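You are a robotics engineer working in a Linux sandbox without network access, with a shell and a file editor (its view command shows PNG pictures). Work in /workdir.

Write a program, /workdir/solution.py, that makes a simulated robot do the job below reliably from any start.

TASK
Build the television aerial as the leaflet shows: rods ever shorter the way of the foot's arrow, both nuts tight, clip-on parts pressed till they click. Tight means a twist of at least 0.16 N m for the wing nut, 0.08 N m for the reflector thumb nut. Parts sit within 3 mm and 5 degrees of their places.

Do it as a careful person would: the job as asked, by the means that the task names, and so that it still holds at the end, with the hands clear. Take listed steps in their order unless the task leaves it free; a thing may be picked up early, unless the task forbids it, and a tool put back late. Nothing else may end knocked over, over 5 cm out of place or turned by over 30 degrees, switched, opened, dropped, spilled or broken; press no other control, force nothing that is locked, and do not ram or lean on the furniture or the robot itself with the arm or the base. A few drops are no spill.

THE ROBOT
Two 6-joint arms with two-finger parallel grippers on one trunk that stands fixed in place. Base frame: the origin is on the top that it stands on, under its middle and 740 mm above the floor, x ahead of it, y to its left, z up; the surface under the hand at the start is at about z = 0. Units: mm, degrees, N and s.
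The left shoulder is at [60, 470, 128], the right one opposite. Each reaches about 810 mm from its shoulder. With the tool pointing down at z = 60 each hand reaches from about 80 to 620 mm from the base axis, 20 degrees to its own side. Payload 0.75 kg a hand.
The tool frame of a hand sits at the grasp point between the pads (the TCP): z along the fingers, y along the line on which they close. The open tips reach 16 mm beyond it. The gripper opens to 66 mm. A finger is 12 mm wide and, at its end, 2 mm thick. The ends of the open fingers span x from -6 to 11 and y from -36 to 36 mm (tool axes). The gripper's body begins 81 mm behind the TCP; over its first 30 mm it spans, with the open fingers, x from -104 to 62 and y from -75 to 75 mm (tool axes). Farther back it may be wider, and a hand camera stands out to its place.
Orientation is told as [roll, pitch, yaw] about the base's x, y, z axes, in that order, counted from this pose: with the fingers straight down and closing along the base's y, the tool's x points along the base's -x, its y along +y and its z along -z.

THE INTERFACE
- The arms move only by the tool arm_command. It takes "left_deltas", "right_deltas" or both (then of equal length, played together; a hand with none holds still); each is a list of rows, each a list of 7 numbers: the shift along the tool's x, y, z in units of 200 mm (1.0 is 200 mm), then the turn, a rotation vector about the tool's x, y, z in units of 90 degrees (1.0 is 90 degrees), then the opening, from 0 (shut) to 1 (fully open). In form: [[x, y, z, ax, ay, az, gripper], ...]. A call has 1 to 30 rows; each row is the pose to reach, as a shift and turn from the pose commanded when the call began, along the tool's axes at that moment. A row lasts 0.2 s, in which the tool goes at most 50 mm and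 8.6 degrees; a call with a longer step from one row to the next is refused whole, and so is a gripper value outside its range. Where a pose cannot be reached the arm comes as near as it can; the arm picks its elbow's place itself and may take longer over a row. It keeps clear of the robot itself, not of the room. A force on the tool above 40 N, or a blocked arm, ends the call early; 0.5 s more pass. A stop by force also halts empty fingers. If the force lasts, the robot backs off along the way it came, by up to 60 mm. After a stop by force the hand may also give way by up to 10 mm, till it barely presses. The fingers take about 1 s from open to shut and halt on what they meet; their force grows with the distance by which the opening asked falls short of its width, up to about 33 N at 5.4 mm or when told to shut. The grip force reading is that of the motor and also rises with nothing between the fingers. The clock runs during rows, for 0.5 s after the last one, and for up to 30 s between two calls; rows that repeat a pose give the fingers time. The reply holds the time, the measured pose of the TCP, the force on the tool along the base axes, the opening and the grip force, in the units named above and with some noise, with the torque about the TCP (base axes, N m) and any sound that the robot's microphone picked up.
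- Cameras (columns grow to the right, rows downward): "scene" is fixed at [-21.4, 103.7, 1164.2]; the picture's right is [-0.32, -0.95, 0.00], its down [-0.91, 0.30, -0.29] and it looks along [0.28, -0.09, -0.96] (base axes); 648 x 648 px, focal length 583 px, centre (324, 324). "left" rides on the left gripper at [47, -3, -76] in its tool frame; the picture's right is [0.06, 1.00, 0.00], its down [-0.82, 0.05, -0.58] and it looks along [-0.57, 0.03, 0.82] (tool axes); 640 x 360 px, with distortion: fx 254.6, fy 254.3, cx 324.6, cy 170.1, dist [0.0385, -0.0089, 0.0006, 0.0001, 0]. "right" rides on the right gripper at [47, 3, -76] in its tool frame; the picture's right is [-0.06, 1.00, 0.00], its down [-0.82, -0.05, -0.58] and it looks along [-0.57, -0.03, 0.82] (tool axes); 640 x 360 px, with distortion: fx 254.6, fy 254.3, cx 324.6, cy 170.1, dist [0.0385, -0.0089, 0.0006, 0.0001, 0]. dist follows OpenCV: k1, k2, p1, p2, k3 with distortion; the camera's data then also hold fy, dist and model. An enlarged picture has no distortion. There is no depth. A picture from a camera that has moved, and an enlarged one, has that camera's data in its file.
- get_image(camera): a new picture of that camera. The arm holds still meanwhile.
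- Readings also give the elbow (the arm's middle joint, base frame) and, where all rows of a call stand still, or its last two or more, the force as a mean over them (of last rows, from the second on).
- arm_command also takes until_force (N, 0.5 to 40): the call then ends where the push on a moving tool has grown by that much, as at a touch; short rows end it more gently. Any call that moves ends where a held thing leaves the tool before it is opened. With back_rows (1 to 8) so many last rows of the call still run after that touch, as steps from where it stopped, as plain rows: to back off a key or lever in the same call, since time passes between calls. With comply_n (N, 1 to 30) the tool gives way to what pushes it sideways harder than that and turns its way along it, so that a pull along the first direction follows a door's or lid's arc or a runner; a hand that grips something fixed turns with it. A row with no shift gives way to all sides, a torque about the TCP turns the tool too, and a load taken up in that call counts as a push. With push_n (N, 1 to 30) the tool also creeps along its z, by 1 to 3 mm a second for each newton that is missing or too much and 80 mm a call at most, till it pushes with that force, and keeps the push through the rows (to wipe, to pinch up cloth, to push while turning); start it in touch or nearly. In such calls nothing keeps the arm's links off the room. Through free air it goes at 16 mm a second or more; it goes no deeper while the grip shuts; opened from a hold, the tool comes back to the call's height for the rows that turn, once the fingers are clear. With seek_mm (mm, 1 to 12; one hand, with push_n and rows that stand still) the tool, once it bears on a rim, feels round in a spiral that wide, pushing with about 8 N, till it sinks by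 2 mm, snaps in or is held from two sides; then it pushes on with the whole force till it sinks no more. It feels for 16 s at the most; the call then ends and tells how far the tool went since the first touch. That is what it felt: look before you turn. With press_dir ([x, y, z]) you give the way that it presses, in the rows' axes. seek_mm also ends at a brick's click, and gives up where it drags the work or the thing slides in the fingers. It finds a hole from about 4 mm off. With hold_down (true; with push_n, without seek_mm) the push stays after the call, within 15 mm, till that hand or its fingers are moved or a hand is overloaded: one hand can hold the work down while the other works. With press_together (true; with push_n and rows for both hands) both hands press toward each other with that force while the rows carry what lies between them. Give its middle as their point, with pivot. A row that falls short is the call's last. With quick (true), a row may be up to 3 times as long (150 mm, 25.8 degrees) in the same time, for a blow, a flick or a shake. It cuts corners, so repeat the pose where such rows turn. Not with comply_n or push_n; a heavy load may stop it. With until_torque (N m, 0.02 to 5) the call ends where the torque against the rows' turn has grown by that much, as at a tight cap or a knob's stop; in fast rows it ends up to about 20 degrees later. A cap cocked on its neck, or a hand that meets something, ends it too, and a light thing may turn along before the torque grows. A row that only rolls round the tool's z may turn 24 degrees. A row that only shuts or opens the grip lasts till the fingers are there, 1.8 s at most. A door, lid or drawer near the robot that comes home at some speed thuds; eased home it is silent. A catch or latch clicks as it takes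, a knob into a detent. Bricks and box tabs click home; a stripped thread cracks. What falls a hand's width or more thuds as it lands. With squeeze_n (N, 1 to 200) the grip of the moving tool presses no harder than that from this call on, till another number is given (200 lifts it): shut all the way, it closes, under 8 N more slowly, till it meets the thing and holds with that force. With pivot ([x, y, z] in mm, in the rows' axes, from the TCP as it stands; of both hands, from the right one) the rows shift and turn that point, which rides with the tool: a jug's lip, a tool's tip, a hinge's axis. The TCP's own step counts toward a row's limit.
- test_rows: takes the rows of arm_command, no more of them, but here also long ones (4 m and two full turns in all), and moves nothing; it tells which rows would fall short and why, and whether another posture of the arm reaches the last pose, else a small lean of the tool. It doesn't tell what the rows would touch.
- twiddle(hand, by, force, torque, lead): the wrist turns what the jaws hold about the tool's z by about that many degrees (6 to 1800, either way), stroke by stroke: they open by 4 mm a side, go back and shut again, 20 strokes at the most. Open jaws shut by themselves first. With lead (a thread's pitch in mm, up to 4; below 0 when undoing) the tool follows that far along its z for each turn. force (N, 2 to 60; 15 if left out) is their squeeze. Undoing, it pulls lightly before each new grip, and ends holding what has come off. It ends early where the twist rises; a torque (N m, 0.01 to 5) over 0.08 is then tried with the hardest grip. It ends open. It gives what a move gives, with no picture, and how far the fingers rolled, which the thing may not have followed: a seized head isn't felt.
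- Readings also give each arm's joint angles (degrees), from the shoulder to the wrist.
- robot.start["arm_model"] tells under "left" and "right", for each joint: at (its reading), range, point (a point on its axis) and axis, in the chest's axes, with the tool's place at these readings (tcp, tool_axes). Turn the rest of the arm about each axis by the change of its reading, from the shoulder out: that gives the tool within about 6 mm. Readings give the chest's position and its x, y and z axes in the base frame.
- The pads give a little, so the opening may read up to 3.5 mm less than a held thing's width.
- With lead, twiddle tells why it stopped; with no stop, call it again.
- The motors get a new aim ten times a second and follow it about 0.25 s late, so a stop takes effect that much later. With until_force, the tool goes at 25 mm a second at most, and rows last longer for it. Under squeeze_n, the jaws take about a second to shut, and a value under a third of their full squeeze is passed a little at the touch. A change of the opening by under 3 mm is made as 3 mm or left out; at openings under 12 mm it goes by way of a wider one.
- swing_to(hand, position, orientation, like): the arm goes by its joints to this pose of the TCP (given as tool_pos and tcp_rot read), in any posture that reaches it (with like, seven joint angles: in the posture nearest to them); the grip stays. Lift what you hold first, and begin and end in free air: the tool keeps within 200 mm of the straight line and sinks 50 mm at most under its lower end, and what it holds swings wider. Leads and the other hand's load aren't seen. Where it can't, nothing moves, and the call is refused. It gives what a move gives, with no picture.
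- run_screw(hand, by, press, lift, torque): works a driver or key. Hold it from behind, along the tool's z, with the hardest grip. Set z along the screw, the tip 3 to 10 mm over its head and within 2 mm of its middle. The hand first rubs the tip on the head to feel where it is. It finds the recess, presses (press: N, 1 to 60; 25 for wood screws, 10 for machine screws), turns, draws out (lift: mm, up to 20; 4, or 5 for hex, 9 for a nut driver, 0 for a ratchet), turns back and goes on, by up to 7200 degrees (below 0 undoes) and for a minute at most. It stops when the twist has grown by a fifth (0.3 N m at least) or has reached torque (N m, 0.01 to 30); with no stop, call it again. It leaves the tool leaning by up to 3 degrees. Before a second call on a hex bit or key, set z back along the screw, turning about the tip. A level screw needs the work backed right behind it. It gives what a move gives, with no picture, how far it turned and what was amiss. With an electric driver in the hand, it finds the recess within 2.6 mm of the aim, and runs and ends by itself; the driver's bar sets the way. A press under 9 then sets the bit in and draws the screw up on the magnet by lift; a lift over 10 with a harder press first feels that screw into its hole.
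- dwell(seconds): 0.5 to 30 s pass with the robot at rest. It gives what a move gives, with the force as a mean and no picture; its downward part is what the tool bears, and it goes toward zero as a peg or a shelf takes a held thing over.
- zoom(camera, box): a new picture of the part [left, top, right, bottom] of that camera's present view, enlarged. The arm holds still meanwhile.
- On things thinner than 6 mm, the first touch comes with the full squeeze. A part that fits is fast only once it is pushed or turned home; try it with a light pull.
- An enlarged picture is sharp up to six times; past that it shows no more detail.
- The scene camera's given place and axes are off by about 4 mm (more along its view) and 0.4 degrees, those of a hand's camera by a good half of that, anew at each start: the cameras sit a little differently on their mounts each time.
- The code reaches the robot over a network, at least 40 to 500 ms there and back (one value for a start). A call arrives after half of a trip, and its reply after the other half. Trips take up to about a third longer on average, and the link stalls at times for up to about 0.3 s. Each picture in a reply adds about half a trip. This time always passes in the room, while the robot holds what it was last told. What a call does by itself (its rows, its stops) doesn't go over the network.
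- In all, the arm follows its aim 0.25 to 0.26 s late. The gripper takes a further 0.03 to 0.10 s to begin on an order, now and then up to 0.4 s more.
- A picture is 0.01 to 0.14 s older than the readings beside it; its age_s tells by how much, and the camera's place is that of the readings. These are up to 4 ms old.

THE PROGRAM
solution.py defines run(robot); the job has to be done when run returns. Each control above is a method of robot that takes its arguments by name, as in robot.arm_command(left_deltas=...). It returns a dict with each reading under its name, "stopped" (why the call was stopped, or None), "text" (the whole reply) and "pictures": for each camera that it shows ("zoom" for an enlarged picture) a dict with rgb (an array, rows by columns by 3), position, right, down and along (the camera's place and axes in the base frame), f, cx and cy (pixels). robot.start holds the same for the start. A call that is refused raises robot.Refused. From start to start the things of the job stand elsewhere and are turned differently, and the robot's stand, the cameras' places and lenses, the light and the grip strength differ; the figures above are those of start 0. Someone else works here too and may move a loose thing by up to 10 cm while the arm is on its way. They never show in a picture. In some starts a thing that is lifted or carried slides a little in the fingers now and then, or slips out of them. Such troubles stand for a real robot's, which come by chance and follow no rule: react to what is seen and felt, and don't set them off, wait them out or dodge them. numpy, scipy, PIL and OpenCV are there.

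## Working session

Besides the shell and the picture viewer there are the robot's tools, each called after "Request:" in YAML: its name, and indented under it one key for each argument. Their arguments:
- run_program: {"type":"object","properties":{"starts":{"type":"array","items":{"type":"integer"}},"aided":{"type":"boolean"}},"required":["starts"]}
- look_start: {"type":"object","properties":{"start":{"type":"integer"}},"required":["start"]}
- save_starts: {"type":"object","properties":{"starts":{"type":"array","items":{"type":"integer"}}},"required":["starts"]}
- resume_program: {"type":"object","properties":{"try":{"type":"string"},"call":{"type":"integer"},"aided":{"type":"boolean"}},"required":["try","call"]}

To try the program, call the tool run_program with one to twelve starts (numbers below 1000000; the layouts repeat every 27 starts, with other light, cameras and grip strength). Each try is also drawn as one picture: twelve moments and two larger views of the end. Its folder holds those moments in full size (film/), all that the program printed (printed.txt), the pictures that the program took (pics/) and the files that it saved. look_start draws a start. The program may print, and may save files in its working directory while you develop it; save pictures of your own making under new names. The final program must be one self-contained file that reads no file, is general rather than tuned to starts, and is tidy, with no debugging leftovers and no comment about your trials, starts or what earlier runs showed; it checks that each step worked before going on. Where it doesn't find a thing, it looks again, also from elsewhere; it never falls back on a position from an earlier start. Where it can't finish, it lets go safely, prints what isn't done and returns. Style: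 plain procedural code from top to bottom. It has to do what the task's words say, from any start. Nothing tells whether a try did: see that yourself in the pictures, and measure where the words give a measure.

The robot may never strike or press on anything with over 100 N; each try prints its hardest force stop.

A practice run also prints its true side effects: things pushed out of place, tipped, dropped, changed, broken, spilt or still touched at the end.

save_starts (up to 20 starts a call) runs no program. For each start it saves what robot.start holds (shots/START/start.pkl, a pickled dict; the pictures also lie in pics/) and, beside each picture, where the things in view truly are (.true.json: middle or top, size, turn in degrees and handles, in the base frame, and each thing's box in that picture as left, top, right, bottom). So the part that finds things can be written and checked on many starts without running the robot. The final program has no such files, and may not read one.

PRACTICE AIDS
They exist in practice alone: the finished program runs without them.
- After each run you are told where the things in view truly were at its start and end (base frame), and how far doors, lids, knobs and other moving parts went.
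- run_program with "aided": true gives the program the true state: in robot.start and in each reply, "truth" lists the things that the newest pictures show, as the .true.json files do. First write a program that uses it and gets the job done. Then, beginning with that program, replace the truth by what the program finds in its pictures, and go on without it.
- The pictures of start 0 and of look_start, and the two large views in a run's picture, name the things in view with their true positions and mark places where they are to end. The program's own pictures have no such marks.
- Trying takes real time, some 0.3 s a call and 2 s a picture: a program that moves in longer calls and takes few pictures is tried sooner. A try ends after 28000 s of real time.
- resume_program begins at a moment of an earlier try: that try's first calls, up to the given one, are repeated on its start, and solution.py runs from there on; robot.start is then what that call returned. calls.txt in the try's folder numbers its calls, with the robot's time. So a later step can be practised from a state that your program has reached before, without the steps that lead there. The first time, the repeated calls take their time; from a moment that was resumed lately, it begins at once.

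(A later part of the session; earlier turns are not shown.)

```bash
cd /workdir; cat src/20_parts.py src/50_arm.py
```

```text
# ---------------------------------------------------------------- the kit (x: the way of the arrow, z: up)

RODS = {"red": (200, -55), "orange": (188, 44), "yellow": (176, 84),
        "green": (164, 124), "blue": (152, 164), "white": (140, 202)}  # length, place on the boom
STUD_AT, DIPOLE_AT = -170, -120


def channel(x, width, leg, web, colour, gap=None):
    """An upturned U that straddles the boom; z = 0 is where it lies on the boom."""
    inner, outer = (gap or P('ch_in', 15.6)) / 2, width / 2
    return [block(x, width, (0, web), colour)] + mirrored(lambda s: [prism(
        [(s * inner, 0), (s * outer, 0), (s * outer, -leg), (s * (inner + P('ch_cw', 1.5)), -leg),
         (s * inner, P('ch_ch', 1.5) - leg)], 0, *span(x), colour)])


def walls(x, y, wall, z, colour):
    return mirrored(lambda s: [block(sorted((s * x / 2, s * (x / 2 - wall))), y, z, colour),
                               block(x - 2 * wall, sorted((s * y / 2, s * (y / 2 - wall))), z, colour)])


def rod_pieces(colour):
    half, height = RODS[colour][0] / 2, P('rod_z', 7.5)
    return channel(14, P('rod_w', 21.6), P('rod_leg', 12.0), P('rod_top', 13.0), colour) + [
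        tube((0, -half, height), (0, half, height), P('rod_d', 5.0), "metal", sides=12)]


def foot_pieces():
    top, outer, inner = P('foot_t', 10.0), P('sock_o', 30.6), P('sock_i', 22.6)
    arrow = [(P('ar0', 50.0), -4), (P('ar1', 80.0), -4), (P('ar1', 80.0), -P('ar2', 11.0)), (P('ar3', 100.0), 0),
             (P('ar1', 80.0), P('ar2', 11.0)), (P('ar1', 80.0), 4), (P('ar0', 50.0), 4)]
    across = P('sock_c', 26.6)
    return [block(240, 110, (0, top), "dark"), mark([(x, y, top) for x, y in arrow], EZ)] + mirrored(
        lambda s: [block(sorted((s * inner / 2, s * outer / 2)), across, (top, 40), "black"),
                   block(across, sorted((s * inner / 2, s * outer / 2)), (top, 40), "black")])


def mast_pieces():
    low, seat, rim = P('mast_low', 92.0), P('mast_seat', 96.0), P('mast_rim', 102.0)
    width, inner = P('mast_w', 21.6), P('mast_in', 15.6)
    return [block(20, 20, (0, low), "metal"), block(64, width, (low, seat), "black"),
            post(0, seat, P('mast_top', 121.0), P('bolt_d', 4.6), "metal", sides=10)] + mirrored(
        lambda s: [block(64, sorted((s * inner / 2, s * width / 2)), (seat, rim), "black")])


def boom_pieces():
    pegs = [P('p0', -120.0), P('p1', -55.0), P('p2', 44.0), P('p3', 84.0), P('p4', 124.0), P('p5', 164.0), P('p6', 202.0)]
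    return [block(420, 15, (-15, 0), "metal"), hole(0, 0, P('boom_hole', 6.0)), hole(0, -15, P('boom_hole', 6.0), -1),
            post(P('stud', -170.0), 0, P('stud_h', 9.5), P('stud_d', 3.6), "metal", sides=10)] + [
        post(x, 0, P('peg_h', 2.2), P('peg_d', 3.6), "metal", sides=10) for x in pegs]


def clamp_pieces():
    web = P('cl_web', 3.0)
    return channel(30, P('cl_w', 21.6), P('cl_leg', 8.0), web, "metal") + [
        hole(0, web, P('cl_hole', 6.0)), hole(0, 0, P('cl_hole', 6.0), -1)]


def wing_nut_pieces():
    wing = [(P('w0x', 6.0), P('w0z', 2.0)), (P('w1x', 17.0), P('w1z', 9.0)), (P('w2x', 18.0), P('w2z', 17.0)),
            (P('w3x', 11.0), P('w3z', 17.0)), (P('w4x', 5.0), P('w4z', 9.0))]
    hub = P('hub_h', 9.0)
    return [post(0, 0, hub, P('hub_d', 13.6), "metal"), hole(0, hub, P('w_hole', 5.4)), hole(0, 0, P('w_hole', 5.4), -1)] + mirrored(
        lambda s: [prism([(s * x, z) for x, z in wing], 1, *span(P('wing_t', 3.0)), "metal")])


def reflector_pieces():
    back, web, width = P('rf_back', -40.0), P('rf_web', 3.0), P('rf_w', 21.6)
    bars = (P('rf_z0', 15.0), P('rf_z1', 48.0), P('rf_z2', 80.0))
    x = P('rf_x', -34.0)
    return channel((back, P('rf_front', 10.0)), width, P('rf_leg', 11.0), web, "black") + [
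        block((P('rf_p0', -40.0), P('rf_p1', -28.0)), P('rf_pw', 14.0), (web, P('rf_top', 89.0)), "black"),
        hole(0, web, P('rf_hole', 4.8))] + [
        tube((x, -125, z), (x, 125, z), P('rf_d', 6.0), "metal", sides=12) for z in bars]


def thumb_nut_pieces():
    collar = P('th_c', 4.0)
    return [post(0, 0, collar, P('th_cd', 11.0), "brass"), post(0, collar, P('th_h', 14.0), P('th_d', 15.7), "brass"),
            hole(0, P('th_h', 14.0), P('th_hole', 4.4)), hole(0, 0, P('th_hole', 4.4), -1)]


def dipole_pieces():
    floor, rim, z, x, reach = P('dp_floor', 6.0), P('dp_rim', 24.0), P('dp_z', 11.0), P('dp_x', 11.0), P('dp_r', 102.0)
    bend = [(x * np.cos(a), reach + x * np.sin(a), z) for a in np.radians([0, 45, 90, 135, 180])]
    path = [(x, 22, z)] + bend + [(-x, 22, z)]
    loop = mirrored(lambda s: [tube(np.multiply(p, (1, s, 1)), np.multiply(q, (1, s, 1)), P('dp_d', 6.0), "metal", sides=10,
                                    caps=False) for p, q in zip(path, path[1:])])
    return (channel(P('dp_l', 30.0), P('dp_w', 21.6), P('dp_leg', 12.0), P('dp_web', 3.0), "black")
            + [block(38, 44, (P('dp_web', 3.0), floor), "black")] + walls(38, 44, P('dp_wall', 3.0), (floor, rim), "black") + loop)


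def balun_pieces():
    board, nut, neck = P('bl_t', 1.6), P('bl_hex', 12.0), P('bl_neck', 27.0)
    hexagon = [(P('bl_hd', 6.4) * np.cos(a), P('bl_hd', 6.4) * np.sin(a)) for a in np.radians(np.arange(6) * 60)]
    return [block(P('bl_x', 31.0), P('bl_y', 37.0), (0, board), "board"), prism(hexagon, 2, board, nut, "mixed"),
            post(0, nut, neck, P('bl_d', 9.4), "brass"), post(0, neck, P('bl_top', 31.0), P('bl_d', 9.4), "brass", end=P('bl_e', 4.0))] + mirrored(
        lambda s: [block(P('bl_cx', 12.0), sorted((s * P('bl_c0', 9.5), s * P('bl_c1', 15.0))), (board, P('bl_cz', 5.6)), "mixed")])


def lid_pieces():
    top, skirt = P('ld_top', 3.0), P('ld_skirt', 7.0)
    x, y = P('ld_x', 43.0), P('ld_y', 49.0)
    return [block(x, y, (0, top), "grey"), hole(0, top, P('ld_hole', 10.4)), hole(0, 0, P('ld_hole', 10.4), -1)] + walls(
        x, y, 2, (-skirt, 0), "grey")


def cap_pieces():
    d, h = P('cap_d', 16.0), P('cap_h', 15.0)
    return [post(0, 0, h, d, "red"), post(0, h, P('cap_top', 17.0), d, "red", end=P('cap_e', 12.0)), hole(0, 0, P('cap_hole', 10.0), -1)]


def finger_pieces(s):
    """One finger, with y = 0 at its pad."""
    def section(z, x0, x1, y0, y1):
        return [(x0, s * y0, z), (x1, s * y0, z), (x1, s * y1, z), (x0, s * y1, z)]

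    tip = section(P('f_z', 16.0), P('f_x0', -2.5), P('f_x1', 7.5), P('f_y0', 0.0), P('f_y1', 1.2))
    middle = section(-30, P('g_x0', -19.0), P('g_x1', 21.5), P('g_y0', 4.0), P('g_y1', 19.0))
    knuckle = section(-50, -29, 30, 5.5, 26)
    return [loft(tip, middle, "black"), loft(middle, knuckle, "black"),
            loft(knuckle, section(-81, -25, 25, 7, 27), "black")]


def board_pieces():
    top, w = P('rest_top', 20.0), P('rest_w', 14.0)
    rests = [((P('rk0', 240.0), P('rk1', 445.0)), P('rky', 45.0)), ((P('dr0', -338.0), P('dr1', -302.0)), P('dry', 20.0)),
             ((P('rr0', -423.0), P('rr1', -367.0)), P('dry', 20.0))]
    x, y, a, b, c, h = P('mh_x', -255.0), P('mh_y', -112.0), P('mh_a', 11.0), P('mh_b', 17.0), P('mh_c', 9.0), P('mh_h', 18.0)
    holder = mirrored(lambda s: [block(sorted((x + s * a, x + s * b)), (y - c, y + c), (8, h), "wood"),
                                 block((x - c, x + c), sorted((y + s * a, y + s * b)), (8, h), "wood")])
    return [block(P('bd_x', 900.0), P('bd_y', 340.0), (0, 8), "mat")] + holder + [
        block(along, (at - w / 2, at + w / 2), (8, top), "wood") for along, at in rests]


def leaflet_pieces():
    """The card on its stand; it faces -y."""
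    return [prism([(0, 6), (153, 260), (153, 0), (0, 0)], 0, -210, 210, "white")]


def tray_pieces():
    return [block(P('tr_x', 170.0), P('tr_y', 340.0), (0, 8), "mat")]


PIECES = {"board": board_pieces, "tray": tray_pieces, "leaflet": leaflet_pieces, "foot": foot_pieces, "mast": mast_pieces,
          "boom": boom_pieces, "clamp": clamp_pieces,
          "wing nut": wing_nut_pieces, "reflector": reflector_pieces, "thumb nut": thumb_nut_pieces,
          "dipole": dipole_pieces, "balun": balun_pieces, "lid": lid_pieces, "cap": cap_pieces}
SHAPES = {name: make_shape(pieces(), 2.0 if name in ("board", "tray", "leaflet") else 0.7) for name, pieces in PIECES.items()}
SHAPES.update({colour: make_shape(rod_pieces(colour)) for colour in RODS})

# The leaflet's steps in order. For each part: what it goes on, its place there, the turn after which it fits again,
# and how far over its place it first meets what it goes on.
STEPS = {"mast": ("foot", (0, 0, 11.7), 180, 28.5), "boom": ("mast", (0, 0, 111), 360, 25),
         "clamp": ("boom", (0, 0, 0), 180, 10), "wing nut": ("boom", (0, 0, 3), 30, 7),
         "reflector": ("boom", (STUD_AT, 0, 0), 360, 12), "thumb nut": ("boom", (STUD_AT, 0, 3.7), 30, 5.6),
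         "dipole": ("boom", (DIPOLE_AT, 0, 0), 180, 12), "balun": ("dipole", (0, 0, 7), 180, 17),
         "lid": ("dipole", (0, 0, 24), 180, 14), "cap": ("dipole", (0, 0, 26.4), 30, 11.6),
         **{colour: ("boom", (x, 0, 0), 180, 12) for colour, (_, x) in RODS.items()}}
ROUND = ("thumb nut", "cap")


# ---------------------------------------------------------------- moving the arms
# Poses are true ones in the room; joint angles are as the motors read them.

RIG = {}
FULL_WIDTH = 66.0
STICKING = np.array([0.15, 0.55, 0.35, 0.1, 0.1, 0.15])       # degrees by which friction holds each joint back
STIFFNESS = np.array([43.0, 265.0, 227.0, 10.0, 37.0, 10.4])  # N m per radian
MODEL_SPREAD = np.array([3.0] * 6 + [0.5] * 3 + [12, 12, 2, 0.2, 0.2, 0.4] + [2, 2, 2, 0.3, 0.3, 0.3])


class Trouble(Exception):
    """A step has not worked."""


def small_pose(six):
    return pose(six[:3], cv2.Rodrigues(np.radians(six[3:]))[0])


def joint_errors(model, q):
    """What the joints truly stand at beyond their readings: a fixed part, and a droop under the arm's weight."""
    upper, fore = np.sin(np.radians(q[..., 1] + 11)), np.sin(np.radians(q[..., 1] + q[..., 2]))
    tool, none = np.sin(np.radians(q[..., 1] + q[..., 2] + q[..., 4])), np.zeros_like(upper)
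    droop = [none, model[6] * (0.6 * upper + 0.4 * fore), model[7] * fore, none, model[8] * tool, none]
    return model[:6] + np.stack(droop, -1)


def modelled_pose(hand, q, model):
    return small_pose(model[9:15]) @ links(hand, q + joint_errors(model, q))[-1] @ small_pose(model[15:])


def pose_for(hand, q):
    return ARM[hand]["trim"] @ modelled_pose(hand, q, ARM[hand]["model"])


def joints_for(hand, T):
    model = ARM[hand]["model"]
    q = posture(hand, inv(ARM[hand]["trim"] @ small_pose(model[9:15])) @ T @ inv(small_pose(model[15:])))
    return q - joint_errors(model, q - joint_errors(model, q))


def update_pose(hand):
    arm = ARM[hand]
    arm["T"] = pose_for(hand, arm["q"])
    if arm["held"]:
        WORLD[arm["held"]]["T"] = arm["T"] @ arm["grip"]


def take_readings(reply):
    RIG["reply"] = reply
    for hand, arm in ARM.items():
        arm["q"] = posture(hand, tool_pose(reply[hand + "_tool_pos"], reply[hand + "_tcp_rot"]))
        arm["width"] = reply[hand + "_grip_width"]
        arm["force"] = np.array(reply.get(hand + "_mean force", reply[hand + "_wrist_force"]))
        arm["torque"] = np.array(reply[hand + "_ft_torque"])
        update_pose(hand)
    return reply


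def connect(robot):
    RIG["robot"] = robot
    for hand, arm in ARM.items():
        arm.update(model=np.zeros(len(MODEL_SPREAD)), trim=np.eye(4), held=None, opening=FULL_WIDTH, known=False,
                   bias=np.array([0, 0.55, 0.5, 0, 0.1, 0]), way=np.zeros(6), samples=[])
    take_readings(robot.start)
    for hand, arm in ARM.items():
        arm.update(goal=arm["q"], sent=arm["q"] - arm["bias"])
        arm["mount"] = inv(arm["T"]) @ camera_pose(robot.start["pictures"][hand])
    RIG["arms at start"] = arm_bodies("left") + arm_bodies("right") + fixtures()


def play(hand, commands, **options):
    """Sends joint commands as rows of tool poses, with rows in between where a step is too long."""
    arm = ARM[hand]
    while len(commands):
        start, rows = links(hand, arm["sent"])[-1], []
        q, T = arm["sent"], start
        while len(commands) and len(rows) < 30:
            mm, degrees = gap(T, links(hand, commands[0])[-1])
            only_roll = np.allclose(q[:5], commands[0][:5])
            parts = int(max(mm / 40, degrees / (22 if only_roll else 7.5))) + 1
            q = q + (commands[0] - q) / parts
            commands = commands[1:] if parts == 1 else commands
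            T = links(hand, q)[-1]
            step = inv(start) @ T
            rows.append([*(step[:3, 3] / 200), *(rotvec(step) / (np.pi / 2)), arm["opening"] / FULL_WIDTH])
            if gap(start, T)[1] > 150:
                break
        reply = take_readings(RIG["robot"].arm_command(**{hand + "_deltas": rows}, **options))
        arm["sent"] = q
        if reply["stopped"]:
            arm.update(goal=arm["q"], sent=arm["q"] - arm["bias"], way=np.zeros(6), known=False)
            raise Trouble(f"the {hand} arm was stopped: {reply['stopped']}")


def follow(hand, postures, rest=1):
    """Leads the joints through the postures, each a little ahead by what friction holds back."""
    arm, commands = ARM[hand], []
    turned = arm["goal"]
    for q in postures:
        moved = np.abs(q - turned) > 0.1
        arm["way"], turned = np.where(moved, np.sign(q - turned), arm["way"]), np.where(moved, q, turned)
        commands.append(q - arm["bias"] + STICKING * arm["way"])
    arm["goal"] = postures[-1]
    play(hand, commands + commands[-1:] * rest)


def line_postures(hand, start, end, pace):
    mm, degrees = gap(start, end)
    count = int(max(mm, 4 * degrees) / pace) + 1
    return list(joints_for(hand, np.array([between(start, end, (i + 1) / count) for i in range(count)])))


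def move(hand, T, pace=8.0, rest=1):
    """Goes to T in a straight line, at pace mm a row."""
    postures = line_postures(hand, pose_for(hand, ARM[hand]["goal"]), T, pace)
    if joint_room(np.array(postures)).min() < -4:
        raise Trouble(f"the {hand} arm does not reach that far")
    follow(hand, postures, rest)


def settle(hand, T, across=0.45, along=1.2, point=(0, 0, 12), axis=EZ, tries=10):
    """Works the tool onto T, till the point (tool frame) is within so many mm across and along the axis."""
    arm, q = ARM[hand], joints_for(hand, T)
    if np.abs(q - arm["goal"]).max() > 0.02:
        move(hand, T, 4.0)
    for _ in range(tries):
        miss = apply(T, point) - apply(arm["T"], point)
        aside = miss - axis * (miss @ axis)
        if np.linalg.norm(aside) < across and abs(miss @ axis) < along and gap(T, arm["T"])[1] < 0.8:
            return True
        rough = abs(miss @ axis) >= along or gap(T, arm["T"])[1] >= 0.8
        error = (q if rough else joints_for(hand, shifted(arm["T"], aside))) - arm["q"]
        if np.abs(error).max() > 3:
            return False
        back = rough & (np.abs(error) > 0.15) & (np.sign(error) != arm["way"])
        arm["way"] = np.where(back, np.sign(error), arm["way"])
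        arm["bias"] = np.clip(arm["bias"] - np.where(back, 0, 0.8 * error), -2, 2.5)
        follow(hand, [q])
    return False


def set_fingers(hand, width, **options):
    arm = ARM[hand]
    arm["opening"] = float(np.clip(width, 0, FULL_WIDTH))
    play(hand, [arm["sent"]] * 2, **options)


def regain_command(hand):
    """After a stop, the pose that the arm is told to hold is unknown: tells it one anew, in free air."""
    arm = ARM[hand]
    q = arm["q"] - arm["bias"]
    T = links(hand, q)[-1]
    try:
        reply = take_readings(RIG["robot"].swing_to(hand=hand, position=T[:3, 3].tolist(), like=np.insert(q, 2, 0).tolist(),
                                                    orientation=tool_angles(T).tolist()))
    except RIG["robot"].Refused:
        return
    arm.update(goal=arm["q"], sent=q, way=np.zeros(6), known=not reply["stopped"])


def joint_line(hand, a, b, spacing):
    """Postures from a to b, so close that no part of the hand or its load goes further than spacing."""
    arm = ARM[hand]
    lever = max(110, WORLD[arm["held"]]["shape"]["radius"]) if arm["held"] else 110
    poses = links(hand, np.linspace(a, b, 5))[-1]
    length = sum(mm + lever * np.radians(degrees) for mm, degrees in map(gap, poses, poses[1:]))
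    return np.linspace(a, b, int(length / spacing) + 2)[1:]


def others_arm(hand):
    other = ARM[OTHER[hand]]
    return arm_bodies(OTHER[hand]) + ([WORLD[other["held"]]] if other["held"] else [])


def route_is_free(hand, route, margin):
    """Whether the arm and its load keep the margin all the way; near both ends less will do."""
    arm = ARM[hand]
    obstacles, other = standing() + fixtures(), others_arm(hand)
    qs = np.vstack([joint_line(hand, a, b, 14) for a, b in zip(route, route[1:])])
    poses = pose_for(hand, qs)
    for i in np.argsort(np.arange(len(qs)) * 0.618 % 1):
        T, from_end = poses[i], 14 * min(i + 1, len(qs) - 1 - i)
        room = min(margin, 1 + 0.25 * from_end)
        load = [body_at(T @ arm["grip"], WORLD[arm["held"]]["shape"])] if arm["held"] else []
        mine = finger_bodies(T, arm["width"]) + [body_at(T, PALM)] + link_bodies(hand, qs[i]) + load
        if (not hand_fits(hand, T, arm["width"], obstacles, room, room) or clearance(mine, other, 2 * room) < 2 * room
                or load and (lowest(load[0]) < room or clearance(load, obstacles + mine[3:5], room) < room)):
            return False
    return True


def raised(hand, q, rise, inward):
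    """The posture with the wrist higher and nearer to the shoulder, and the tool as level as it was."""
    T = links(hand, q)[-1]
    toward = unit((SHOULDER[hand] - T[:3, 3]) * [1, 1, 0])
    return np.clip(posture(hand, shifted(T, rise * EZ + inward * toward)), JOINT_RANGE[:, 0] + 1, JOINT_RANGE[:, 1] - 1)


def find_route(hand, start, end):
    detours = [(0, 0), (50, 0), (100, 30), (160, 70), (60, 100), (220, 140), (140, 200), (120, -70)]
    ends = [[[raised(hand, q, *detour)] if any(detour) else [] for detour in detours] for q in (start, end)]
    routes = [[start] + a + b + [end] for a, b in itertools.product(*ends)]
    routes += [[start] + a + [np.r_[a[0][:5], end[5]]] + b + [end] for a, b in zip(ends[0][1:], ends[1][1:])]
    routes += [[start] + a + [np.r_[b[0][:5], start[5]]] + b + [end] for a, b in zip(ends[0][1:], ends[1][1:])]
    routes.sort(key=lambda route: np.abs(np.diff(route, axis=0))[:, :3].sum())
    for margin in (22, 10):
        for route in routes:
            if route_is_free(hand, route, margin):
                return route
    return None


def travel(hand, T):
    """Takes the hand through free air to T; the other arm makes way if it has to."""
    arm = ARM[hand]
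    if not arm["known"]:
        regain_command(hand)
    arm["trim"] = np.eye(4)
    update_pose(hand)
    end = joints_for(hand, T)
    if np.abs(end - arm["goal"]).max() < 0.5:
        return
    route = find_route(hand, arm["goal"], end)
    if route is None and not resting(OTHER[hand]) and not ARM[OTHER[hand]]["held"] and not RIG.get("making way"):
        RIG["making way"] = True
        try:
            rest(OTHER[hand])
        finally:
            RIG["making way"] = False
        route = find_route(hand, arm["goal"], end)
    if route is None:
        raise Trouble(f"the {hand} arm has no free way")
    postures = []
    for a, b in zip(route, route[1:]):
        shares = np.linspace(0, 1, len(joint_line(hand, a, b, 24 if arm["held"] else 32)) + 3)[1:]
        postures += [a + (b - a) * (0.5 - 0.5 * np.cos(np.pi * t)) for t in shares]
    follow(hand, postures, 2)
    if np.abs(arm["q"] - end).max() > 4:
        arm.update(goal=arm["q"], sent=arm["q"] - arm["bias"], known=False)
        raise Trouble(f"the {hand} arm has not arrived")
    arm["bias"] = arm["bias"] + 0.6 * (arm["q"] - end)


def rest_posture(hand):
    return np.array([-8.0, -42.0, 122.0, 0.0, 95.0, 0.0])


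def resting(hand):
    return np.abs(ARM[hand]["goal"] - rest_posture(hand)).max() < 3


def rest(hand):
    if not resting(hand):
        travel(hand, modelled_pose(hand, rest_posture(hand), ARM[hand]["model"]))
```

```bash
cd /workdir; cat src/30_vision.py src/40_space.py src/60_look.py
```

```text
# ---------------------------------------------------------------- seeing: fit the edges of known shapes to pictures
# A body is a dict with a pose "T" and a "shape"; a camera is a dict with a pose "T".

def camera_pose(picture):
    axes = np.column_stack([picture["right"], picture["down"], picture["along"]])
    return pose(picture["position"], Rotation.from_matrix(axes).as_matrix())


def make_view(picture, camera):
    image = cv2.GaussianBlur(np.asarray(picture["rgb"], np.float32), (0, 0), 0.8)
    slope = np.linalg.norm(image[::3, 2::3][:, :-1] - image[::3, :-2:3][:, :-1], axis=2) / 2
    grain = np.median(slope / (image[::3, 2::3][:, :-1].mean(2) + 30))
    return {"camera": camera, "f": picture["f"], "centre": np.array([picture["cx"], picture["cy"]]) - 0.5,
            "image": image, "size": np.array(image.shape[1::-1]), "faint": max(0.008, 2.0 * grain)}


def project(view, points):
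    """Pixels of points that are given in the camera's frame."""
    return view["centre"] + view["f"] * points[..., :2] / np.maximum(points[..., 2:], 1e-3)


def hidden(points, eye, body, grow):
    """Which of the points (room frame) the body hides from the eye."""
    back = inv(body["T"])
    points, eye, shape = apply(back, points), apply(back, eye), body["shape"]
    rays = points - eye
    share = np.clip((shape["centre"] - eye) @ rays.T / np.sum(rays * rays, 1), 0, 1)
    near = np.linalg.norm(eye + share[:, None] * rays - shape["centre"], axis=1) < shape["radius"] + grow + 1
    out = np.zeros(len(points), bool)
    if near.any():
        normals, offsets = shape["planes"][:, :3].astype(np.float32), (shape["planes"][:, 3] + grow).astype(np.float32)
        start = points[near].astype(np.float32) @ normals.T - offsets
        fall = start - (normals @ eye.astype(np.float32) - offsets)
        cross = start / np.where(np.abs(fall) < 1e-6, np.float32(1e-6), fall)
        enter = np.maximum.reduceat(np.where(fall >= 0, cross, np.float32(0)), shape["first"], axis=1)
        leave = np.minimum.reduceat(np.where(fall < 0, cross, np.float32(1)), shape["first"], axis=1)
        out[near] = np.any(np.minimum(leave, 1) > np.maximum(enter, 0), axis=1)
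    return out


def blind(view):
    """The parts of the robot that hide things in the view; some of them ride with the camera."""
    return [dict(body, T=view["camera"]["T"] @ body["T"]) if "rides" in body else body for body in view.get("blind", ())]


def outline(view, body, others=(), most=300, border=4):
    """The body's visible edge samples: their indices, pixels, normals in the picture and depths."""
    shape = body["shape"]
    M = inv(view["camera"]["T"]) @ body["T"]
    eye = inv(M)[:3, 3]
    rays = eye - shape["points"]
    fa, fb = np.einsum("ij,ij->i", rays, shape["na"]) > 0, np.einsum("ij,ij->i", rays, shape["nb"]) > 0
    index = np.flatnonzero(np.where(shape["smooth"], fa != fb, fa | fb))
    local = apply(M, shape["points"][index])
    pixels = project(view, local)
    tangents = project(view, local + 0.1 * shape["along"][index] @ M[:3, :3].T) - pixels
    length = np.linalg.norm(tangents, axis=1)
    keep = (local[:, 2] > 20) & np.all((pixels > border) & (pixels < view["size"] - 1 - border), 1)
    keep = np.flatnonzero(keep & (length * local[:, 2] > 0.025 * view["f"]))
    keep = keep[::1 + len(keep) // (2 * most)]
    points, eye = apply(body["T"], shape["points"][index[keep]]), view["camera"]["T"][:3, 3]
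    free = ~hidden(points, eye, body, -0.06)
    for other in [*others, *blind(view)]:
        if other is not body and free.any():
            free[free] = ~hidden(points[free], eye, other, other.get("halo", -0.3))
    keep = keep[free]
    keep = keep[np.unique(np.linspace(0, len(keep) - 1, min(most, len(keep))).astype(int))]
    normals = tangents[keep, ::-1] * [1, -1] / length[keep, None]
    return index[keep], pixels[keep], normals, local[keep, 2]


def edges_across(view, pixels, normals, reach):
    """The four strongest edges along each normal: their offsets and strengths (0 to 1)."""
    steps = np.arange(-reach - 2, reach + 3, dtype=np.float32)
    aside = np.array([-2.5, 0, 2.5])[None, :, None, None] * (normals[:, ::-1] * [1, -1])[:, None, None, :]
    grid = pixels[:, None, None, :] + aside + steps[None, None, :, None] * normals[:, None, None, :]
    profile = cv2.remap(view["image"], grid.reshape(-1, len(steps), 2).astype(np.float32), None, cv2.INTER_LINEAR,
                        borderMode=cv2.BORDER_REPLICATE).reshape(len(pixels), 3, len(steps), 3).mean(1)
    slope = np.linalg.norm(profile[:, 2:] - profile[:, :-2], axis=2) / 2
    before, here, after = slope[:, :-2], slope[:, 1:-1], slope[:, 2:]
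    contrast = np.where((here >= before) & (here > after), here / (profile[:, 2:-2].mean(2) + 30), 0)
    offsets = steps[2:-2] + (after - before) / np.maximum(2 * (2 * here - before - after), 1e-6)
    best = np.argsort(-contrast, axis=1)[:, :4]
    contrast = np.take_along_axis(contrast, best, 1)
    strength = contrast ** 2 / (contrast ** 2 + (2 * view["faint"]) ** 2)
    return np.take_along_axis(offsets, best, 1), strength * (0.5 + 0.5 * contrast / (contrast[:, :1] + 1e-6))


def edge_maps(view, shrink):
    """For eight directions, how near each pixel of the shrunk picture is to an edge with that normal."""
    if ("edges", shrink) not in view:
        image = cv2.resize(view["image"], None, fx=1 / shrink, fy=1 / shrink, interpolation=cv2.INTER_AREA)
        level = 8 * (cv2.blur(image, (3, 3)).mean(2) + 30)
        gx, gy = cv2.Sobel(image, cv2.CV_32F, 1, 0), cv2.Sobel(image, cv2.CV_32F, 0, 1)
        c, s = (gx * gx - gy * gy).sum(2) / level ** 2, 2 * (gx * gy).sum(2) / level ** 2
        power = np.hypot(c, s) + 1e-9
        strength = power / (power + (2.5 * view["faint"] * shrink ** 0.5) ** 2)
        strength *= power / cv2.dilate(power, np.ones((3, 3)))
        maps = []
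        for angle in np.arange(8) * np.pi / 4:
            response = strength * np.maximum((c * float(np.cos(angle)) + s * float(np.sin(angle))) / power, 0) ** 2
            near = np.maximum(response, 0.8 * cv2.dilate(response, np.ones((3, 3))))
            maps.append(np.maximum(near, 0.45 * cv2.dilate(response, np.ones((5, 5)))))
        view["edges", shrink] = np.array(maps, np.float32)
    return view["edges", shrink]


def slide_scores(maps, layers, pixels, reach, size):
    """The mean of the maps under the pixels, for every shift of up to reach pixels."""
    total = np.zeros((2 * reach + 1, 2 * reach + 1), np.float32)
    width, height = map(int, size)
    for layer, (u, v) in zip(layers.tolist(), np.round(pixels).astype(int).tolist()):
        u0, v0, u1, v1 = max(u - reach, 0), max(v - reach, 0), min(u + reach + 1, width), min(v + reach + 1, height)
        if u1 > u0 and v1 > v0:
            total[v0 - v + reach:v1 - v + reach, u0 - u + reach:u1 - u + reach] += maps[layer][v0:v1, u0:u1]
    return total / max(len(pixels), 1)


def directions(normals):
    return np.round(np.arctan2(normals[:, 1], normals[:, 0]) * 8 / np.pi).astype(int) % 8


def best_shift(view, pixels, normals, reach):
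    """The shift of up to reach pixels that lays the samples on edges best."""
    shrink = 2 if reach < 40 else 3 if reach < 90 else 4
    small = int(reach / shrink) + 1
    maps = edge_maps(view, shrink)
    scores = slide_scores(maps, directions(normals), (pixels + 0.5) / shrink - 0.5, small, maps.shape[:0:-1])
    steps = np.arange(-small, small + 1)
    scores -= 0.06 * np.hypot(*np.meshgrid(steps, steps)) / small
    v, u = np.unravel_index(np.argmax(scores), scores.shape)
    return np.array([steps[u], steps[v]]) * shrink


def cross_matrix(v):
    return np.array([[0, -v[2], v[1]], [v[2], 0, -v[0]], [-v[1], v[0], 0]])


def tie(a, b, mm, degrees, relative=None):
    """What is known beforehand: b stays at its pose relative to a (or to the room) within so much."""
    if relative is None:
        relative = b["T"].copy() if a is None else inv(a["T"]) @ b["T"]
    return a, b, relative, 1 / np.concatenate([np.broadcast_to(mm, 3), np.radians(np.broadcast_to(degrees, 3))])


def solve_poses(matches, ties, free, blur):
    """One Gauss-Newton step on the free poses; edges count by how near they are, on the scale blur."""
    slot = {id(node): slice(6 * i, 6 * i + 6) for i, node in enumerate(free)}
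    H, g = 1e-9 * np.eye(6 * len(free)), np.zeros(6 * len(free))

    def add(terms, residual, weight):
        terms = [(slot[id(node)], J) for node, J in terms if id(node) in slot]
        for rows, J in terms:
            g[rows] += J.T @ (weight * residual)
            for columns, K in terms:
                H[rows, columns] += J.T @ (weight[:, None] * K)

    for m in matches:
        view, body, normals = m["view"], m["body"], m["normals"]
        M = inv(view["camera"]["T"]) @ body["T"]
        local = apply(M, m["points"])
        scale = view["f"] / local[:, 2]
        miss = np.sum(project(view, local) * normals, 1)[:, None] - m["at"]
        sigma = np.hypot(0.6, 0.08 * scale)
        off = miss if m["guide"] is None else m["guide"][:, None] - m["at"]
        odds = m["strength"] * np.exp(-0.5 * (off / np.maximum(sigma, blur * m["reach"])[:, None]) ** 2)
        residual = np.sum(odds * miss, 1) / (odds.sum(1) + 1e-9)
        m.update(guide=None, weight=odds.sum(1) / (odds.sum(1) + 0.15), residual=residual, sigma=sigma)
        G = scale[:, None] * np.column_stack([normals, -np.sum(normals * local[:, :2], 1) / local[:, 2]])
        B = G @ M[:3, :3]
        weight = m["weight"] / (9 * np.maximum(sigma, 0.5 * blur * m["reach"]) ** 2)
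        add([(body, np.hstack([B, np.cross(m["points"], B)])), (view["camera"], np.hstack([-G, np.cross(G, local)]))],
            residual, weight)
        m["terms"] = (B, G, local, weight)
    for a, b, relative, stiffness in ties:
        error = inv(relative if a is None else a["T"] @ relative) @ b["T"]
        back = inv(relative)
        R = back[:3, :3]
        lever = np.block([[R, cross_matrix(back[:3, 3]) @ R], [np.zeros((3, 3)), R]])
        add([(b, np.eye(6)), (a, -lever)], np.concatenate([error[:3, 3], rotvec(error)]), stiffness ** 2)
    step = -np.linalg.solve(H, g)
    for node in free:
        d = step[slot[id(node)]]
        node["T"] = node["T"] @ pose(d[:3], cv2.Rodrigues(d[3:])[0])
    return H


def fit(views, bodies, free, ties, others=(), search=0.0, rounds=(10, 5, 3), most=300):
    """Moves the free bodies and cameras till the bodies' edges lie on the pictures' edges.

    With search (mm), each body is first slid over each picture by up to that much.
    Notes in each body which share of its edges was "matched", out of how many "seen"."""
    others = list(others) + [b for b in bodies if not any(b is o for o in others)]
    for turn, reach in enumerate(rounds):
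        matches = []
        for view, body in itertools.product(views, bodies):
            index, pixels, normals, depths = outline(view, body, others, most)
            if len(index) < 8:
                continue
            if search and turn == 0:
                pixels = pixels + best_shift(view, pixels, normals, search * view["f"] / np.median(depths))
            offsets, strength = edges_across(view, pixels, normals, reach)
            guide = np.sum(pixels * normals, 1)
            matches.append({"view": view, "body": body, "points": body["shape"]["points"][index], "index": index,
                            "normals": normals, "at": guide[:, None] + offsets, "strength": strength,
                            "guide": guide, "reach": reach})
        for blur in (0.5, 0.4, 0.3, 0.2):
            information = solve_poses(matches, ties, free, blur)
    for body in bodies:
        weights = np.concatenate([m["weight"] for m in matches if m["body"] is body] + [[]])
        body["seen"], body["matched"] = len(weights), np.mean(weights > 0.5) if len(weights) else 0.0
    return information, matches



# ---------------------------------------------------------------- the room, and what would touch what

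WORLD = {}                             # name -> body, for all that stands on the bench
ARM = {hand: {} for hand in HANDS}     # what is known of each arm
FINGERS = {s: make_shape(finger_pieces(s)) for s in (1, -1)}
FINGERTIPS = {s: make_shape(finger_pieces(s)[:1]) for s in (1, -1)}
PALM = make_shape([block(46, 152, (-108, -70), "black"), block((20, 57), 26, (-88, -66), "black"),
                   block((-105, -20), 54, (-132, -90), "black"), post(0, -235, -105, 76, "black", sides=8)], 5.0)
UPPER_LINK = make_shape([tube((0, 0, 60), (0, 0, 300), 84, "black", sides=8),
                         tube((-20, 0, 300), (100, 0, 300), 100, "black", sides=8)], 15.0)
LOWER_LINK = make_shape([tube((0, 0, 0), (0, 0, 215), 70, "black", sides=8)], 10.0)
ARM_BASE = make_shape([post(0, 0, 14, 220, "black", sides=8), post(0, 14, 80, 144, "black", sides=8),
                       post(0, 80, 165, 130, "black", sides=8), block((-195, -60), 105, (0, 78), "black")], 5.0)
TRUNK = make_shape([post(0, 0, 55, 115, "black", sides=8), tube((0, 0, 30), (-150, 0, 760), 70, "black", sides=8)], 10.0)
WALLS = make_shape([block((-900, -835), (-700, 500), (0, 900), "white"), block(1800, (440, 500), (0, 900), "white")], 100.0)


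def body_at(T, shape, **more):
    return {"T": T, "shape": shape, **more}


def robot_stands():
    stands = {hand: small_pose(ARM[hand]["model"][9:15]) for hand in HANDS}
    return [body_at(stands["left"], TRUNK)] + [body_at(T @ pose(SHOULDER[hand] * [1, 1, 0]), ARM_BASE) for hand, T in stands.items()]


def fixtures():
    """What stands in the way besides the things on the bench."""
    return robot_stands() + ([body_at(WORLD["board"]["T"], WALLS)] if "board" in WORLD else [])


def finger_bodies(T, width, shapes=FINGERS):
    return [body_at(T @ pose(EY * s * width / 2), shape) for s, shape in shapes.items()]


def link_bodies(hand, q):
    model = ARM[hand]["model"]
    stand, frames = small_pose(model[9:15]), links(hand, q + joint_errors(model, q))
    return [body_at(stand @ frames[1], UPPER_LINK), body_at(stand @ frames[2], LOWER_LINK)]


def arm_bodies(hand):
    """The arm as it stands now, without what it holds."""
    arm = ARM[hand]
    return finger_bodies(arm["T"], arm["width"]) + [body_at(arm["T"], PALM)] + link_bodies(hand, arm["q"])


def standing(*but):
    """The things on the bench that no hand holds, but for the named ones."""
    held = [arm["held"] for arm in ARM.values()]
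    return [body for name, body in WORLD.items() if name not in but and name not in held]


def middle(body):
    return apply(body["T"], body["shape"]["centre"])


def lowest(body):
    return (body["shape"]["corners"] @ body["T"][2, :3]).min() + body["T"][2, 3]


def clearance(movers, obstacles, enough):
    """The least gap between the two lists of bodies (below zero: overlap), told up to enough."""
    least = enough
    if not obstacles:
        return least
    centres = np.array([middle(b) for b in obstacles])
    radii = np.array([b["shape"]["radius"] for b in obstacles])
    for mover in movers:
        apart = np.linalg.norm(centres - middle(mover), axis=1) - radii - mover["shape"]["radius"]
        for i in np.flatnonzero(apart < enough):
            for a, b in ((mover, obstacles[i]), (obstacles[i], mover)):
                shape, reach = b["shape"], max(least, 0)
                points = apply(inv(b["T"]) @ a["T"], a["shape"]["probes"])
                points = points[np.all((points > shape["low"] - reach) & (points < shape["high"] + reach), 1)]
                if len(points):
                    least = min(least, depth_outside(shape, points).min())
    return least


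def hand_fits(hand, T, width, obstacles, margin, bulk=None):
    """Whether the fingers at T keep the margin, and the rest of the arm a wider one."""
    bulk = margin + 6 if bulk is None else bulk
    q = joints_for(hand, T)
    fingers, palm, (upper, lower) = finger_bodies(T, width), body_at(T, PALM), link_bodies(hand, q)
    return (joint_room(q) > 0 and min(map(lowest, fingers)) > min(margin, 0.8) and lowest(palm) > bulk
            and clearance(fingers, obstacles, margin) >= margin and clearance([palm], obstacles, bulk) >= bulk
            and clearance([upper, lower], [b for b in obstacles if b["shape"] is not ARM_BASE], bulk) >= bulk
            and (q[4] < 60 or clearance([palm], [lower], 5) >= 5) and (q[2] < 130 or clearance([palm], [upper], 5) >= 5))


# ---------------------------------------------------------------- taking pictures

SCENE = {}   # the fixed camera
BENCH = np.array([(x, y, z) for x in (10, 620) for y in (-700, 600) for z in (0, 60)], float)


def zoom(camera, box):
    return RIG["robot"].zoom(camera=camera, box=[round(float(edge), 1) for edge in box])["pictures"]["zoom"]


def scene_view(points=BENCH, scale=3):
    """The fixed camera's view of all the points, pieced together from enlarged pictures."""
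    whole, side = SCENE["picture"], 648 // scale
    centre = np.array([whole["cx"], whole["cy"]])
    pixels = project({"f": whole["f"], "centre": centre}, apply(inv(SCENE["T"]), points))
    low, high = np.clip(pixels.min(0), 0, 640).astype(int), np.clip(pixels.max(0) + 1, 8, 648).astype(int)
    hull, size = cv2.convexHull(pixels.astype(np.float32)), np.maximum(high - low, 8) * scale
    image = np.zeros((size[1], size[0], 3), np.uint8)
    for corner in itertools.product(*(np.minimum(range(a, max(b, a + 1), side), 648 - side) for a, b in zip(low, high))):
        square = np.float32(corner + side * np.array([(0, 0), (1, 0), (1, 1), (0, 1)]))
        if cv2.intersectConvexConvex(hull, square)[0] > 0:
            tile = zoom("scene", [*corner, *square[2]])
            gain = whole["f"] * scale / tile["f"]
            shift = (centre - low) * scale - 0.5 - gain * (np.array([tile["cx"], tile["cy"]]) - 0.5)
            cv2.warpAffine(tile["rgb"], np.c_[gain * np.eye(2), np.round(shift, 2)], tuple(size.tolist()), image,
                           cv2.INTER_NEAREST, cv2.BORDER_TRANSPARENT)
    cx, cy = (centre - low) * scale
    view = make_view({"rgb": image, "f": whole["f"] * scale, "cx": cx, "cy": cy}, SCENE)
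    view["blind"] = arm_bodies("left") + arm_bodies("right") + robot_stands()
    return view


def hand_camera(hand):
    arm = ARM[hand]
    return {"T": arm["T"] @ arm["mount"], "hand": hand, "q": arm["q"]}


def hand_view(camera, aim=None, size=None):
    """A hand camera's view of so many mm round the aim, or all that it sees."""
    box = [0, 0, 640, 360]
    if aim is not None:
        local = apply(inv(camera["T"]), aim)
        flat = local[:2] / max(local[2], 1)
        pixel = np.array([324.6, 170.1]) + 254.5 * flat * (1 + 0.035 * min(flat @ flat, 2))
        half = np.clip(0.5 * size * 254.5 / max(local[2], 1), 30, 180) * np.array([16 / 9, 1])
        pixel = np.clip(pixel, half, np.array([640, 360]) - half)
        box = [*(pixel - half), *(pixel + half)]
    return dict(make_view(zoom(camera["hand"], box), camera), blind=blind_spots(camera))


def blind_spots(camera):
    """What of the robot may hide things from a hand's camera; its own fingers go with the camera."""
    arm = ARM[camera["hand"]]
    fingers = finger_bodies(inv(arm["mount"]), arm["width"])
    other = arm_bodies(OTHER[camera["hand"]])
    return ([dict(body, rides=True, halo=1.0) for body in fingers]
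            + [dict(body, halo=2.0) for body in other] + robot_stands())


def viewpoints(hand, aim, distances, elevations):
    """The reachable tool poses from which the hand's camera has the aim between the open fingers."""
    arm, poses = ARM[hand], []
    ray = inv(arm["mount"] @ pose(R=rot(EX, 8)))
    for distance, elevation, azimuth in itertools.product(distances, elevations, range(0, 360, 20)):
        back = rot(EZ, azimuth) @ rot(EY, -elevation) @ EX
        T = frame(aim + distance * back, rot(EZ, azimuth) @ EY, -back)
        poses.append(T @ joint_turn(2, np.arange(0, 360, 30)) @ ray)
    poses = np.concatenate(poses)
    qs = joints_for(hand, poses)
    cost = np.abs(qs - arm["q"]) @ [1, 1, 1, 0.5, 0.5, 0.2] + 8 * np.maximum(15 - joint_room(qs), 0) + 1.5 * np.abs(qs[:, 3])
    return [poses[i] for i in np.argsort(cost) if joint_room(qs[i]) > 3]


def in_sight(eye, points, bodies):
    free = np.ones(len(points), bool)
    for body in bodies:
        free &= ~hidden(points, eye, body, -0.3)
    return free


def go_and_look(hand, aim, distances=(270,), elevations=(70, 55)):
    """Takes the hand to where its camera sees the aim from above. Tells whether there is such a place."""
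    if ARM[hand]["opening"] < FULL_WIDTH and not ARM[hand]["held"]:
        set_fingers(hand, FULL_WIDTH)
    obstacles = standing() + fixtures()
    for T in viewpoints(hand, aim, distances, elevations)[:60]:
        if (T[2, 3] > 135 and hand_fits(hand, T, FULL_WIDTH, obstacles, 30)
                and in_sight((T @ ARM[hand]["mount"])[:3, 3], np.array([aim + 30 * EZ]), fixtures()).all()):
            travel(hand, T)
            return True
    return False
```

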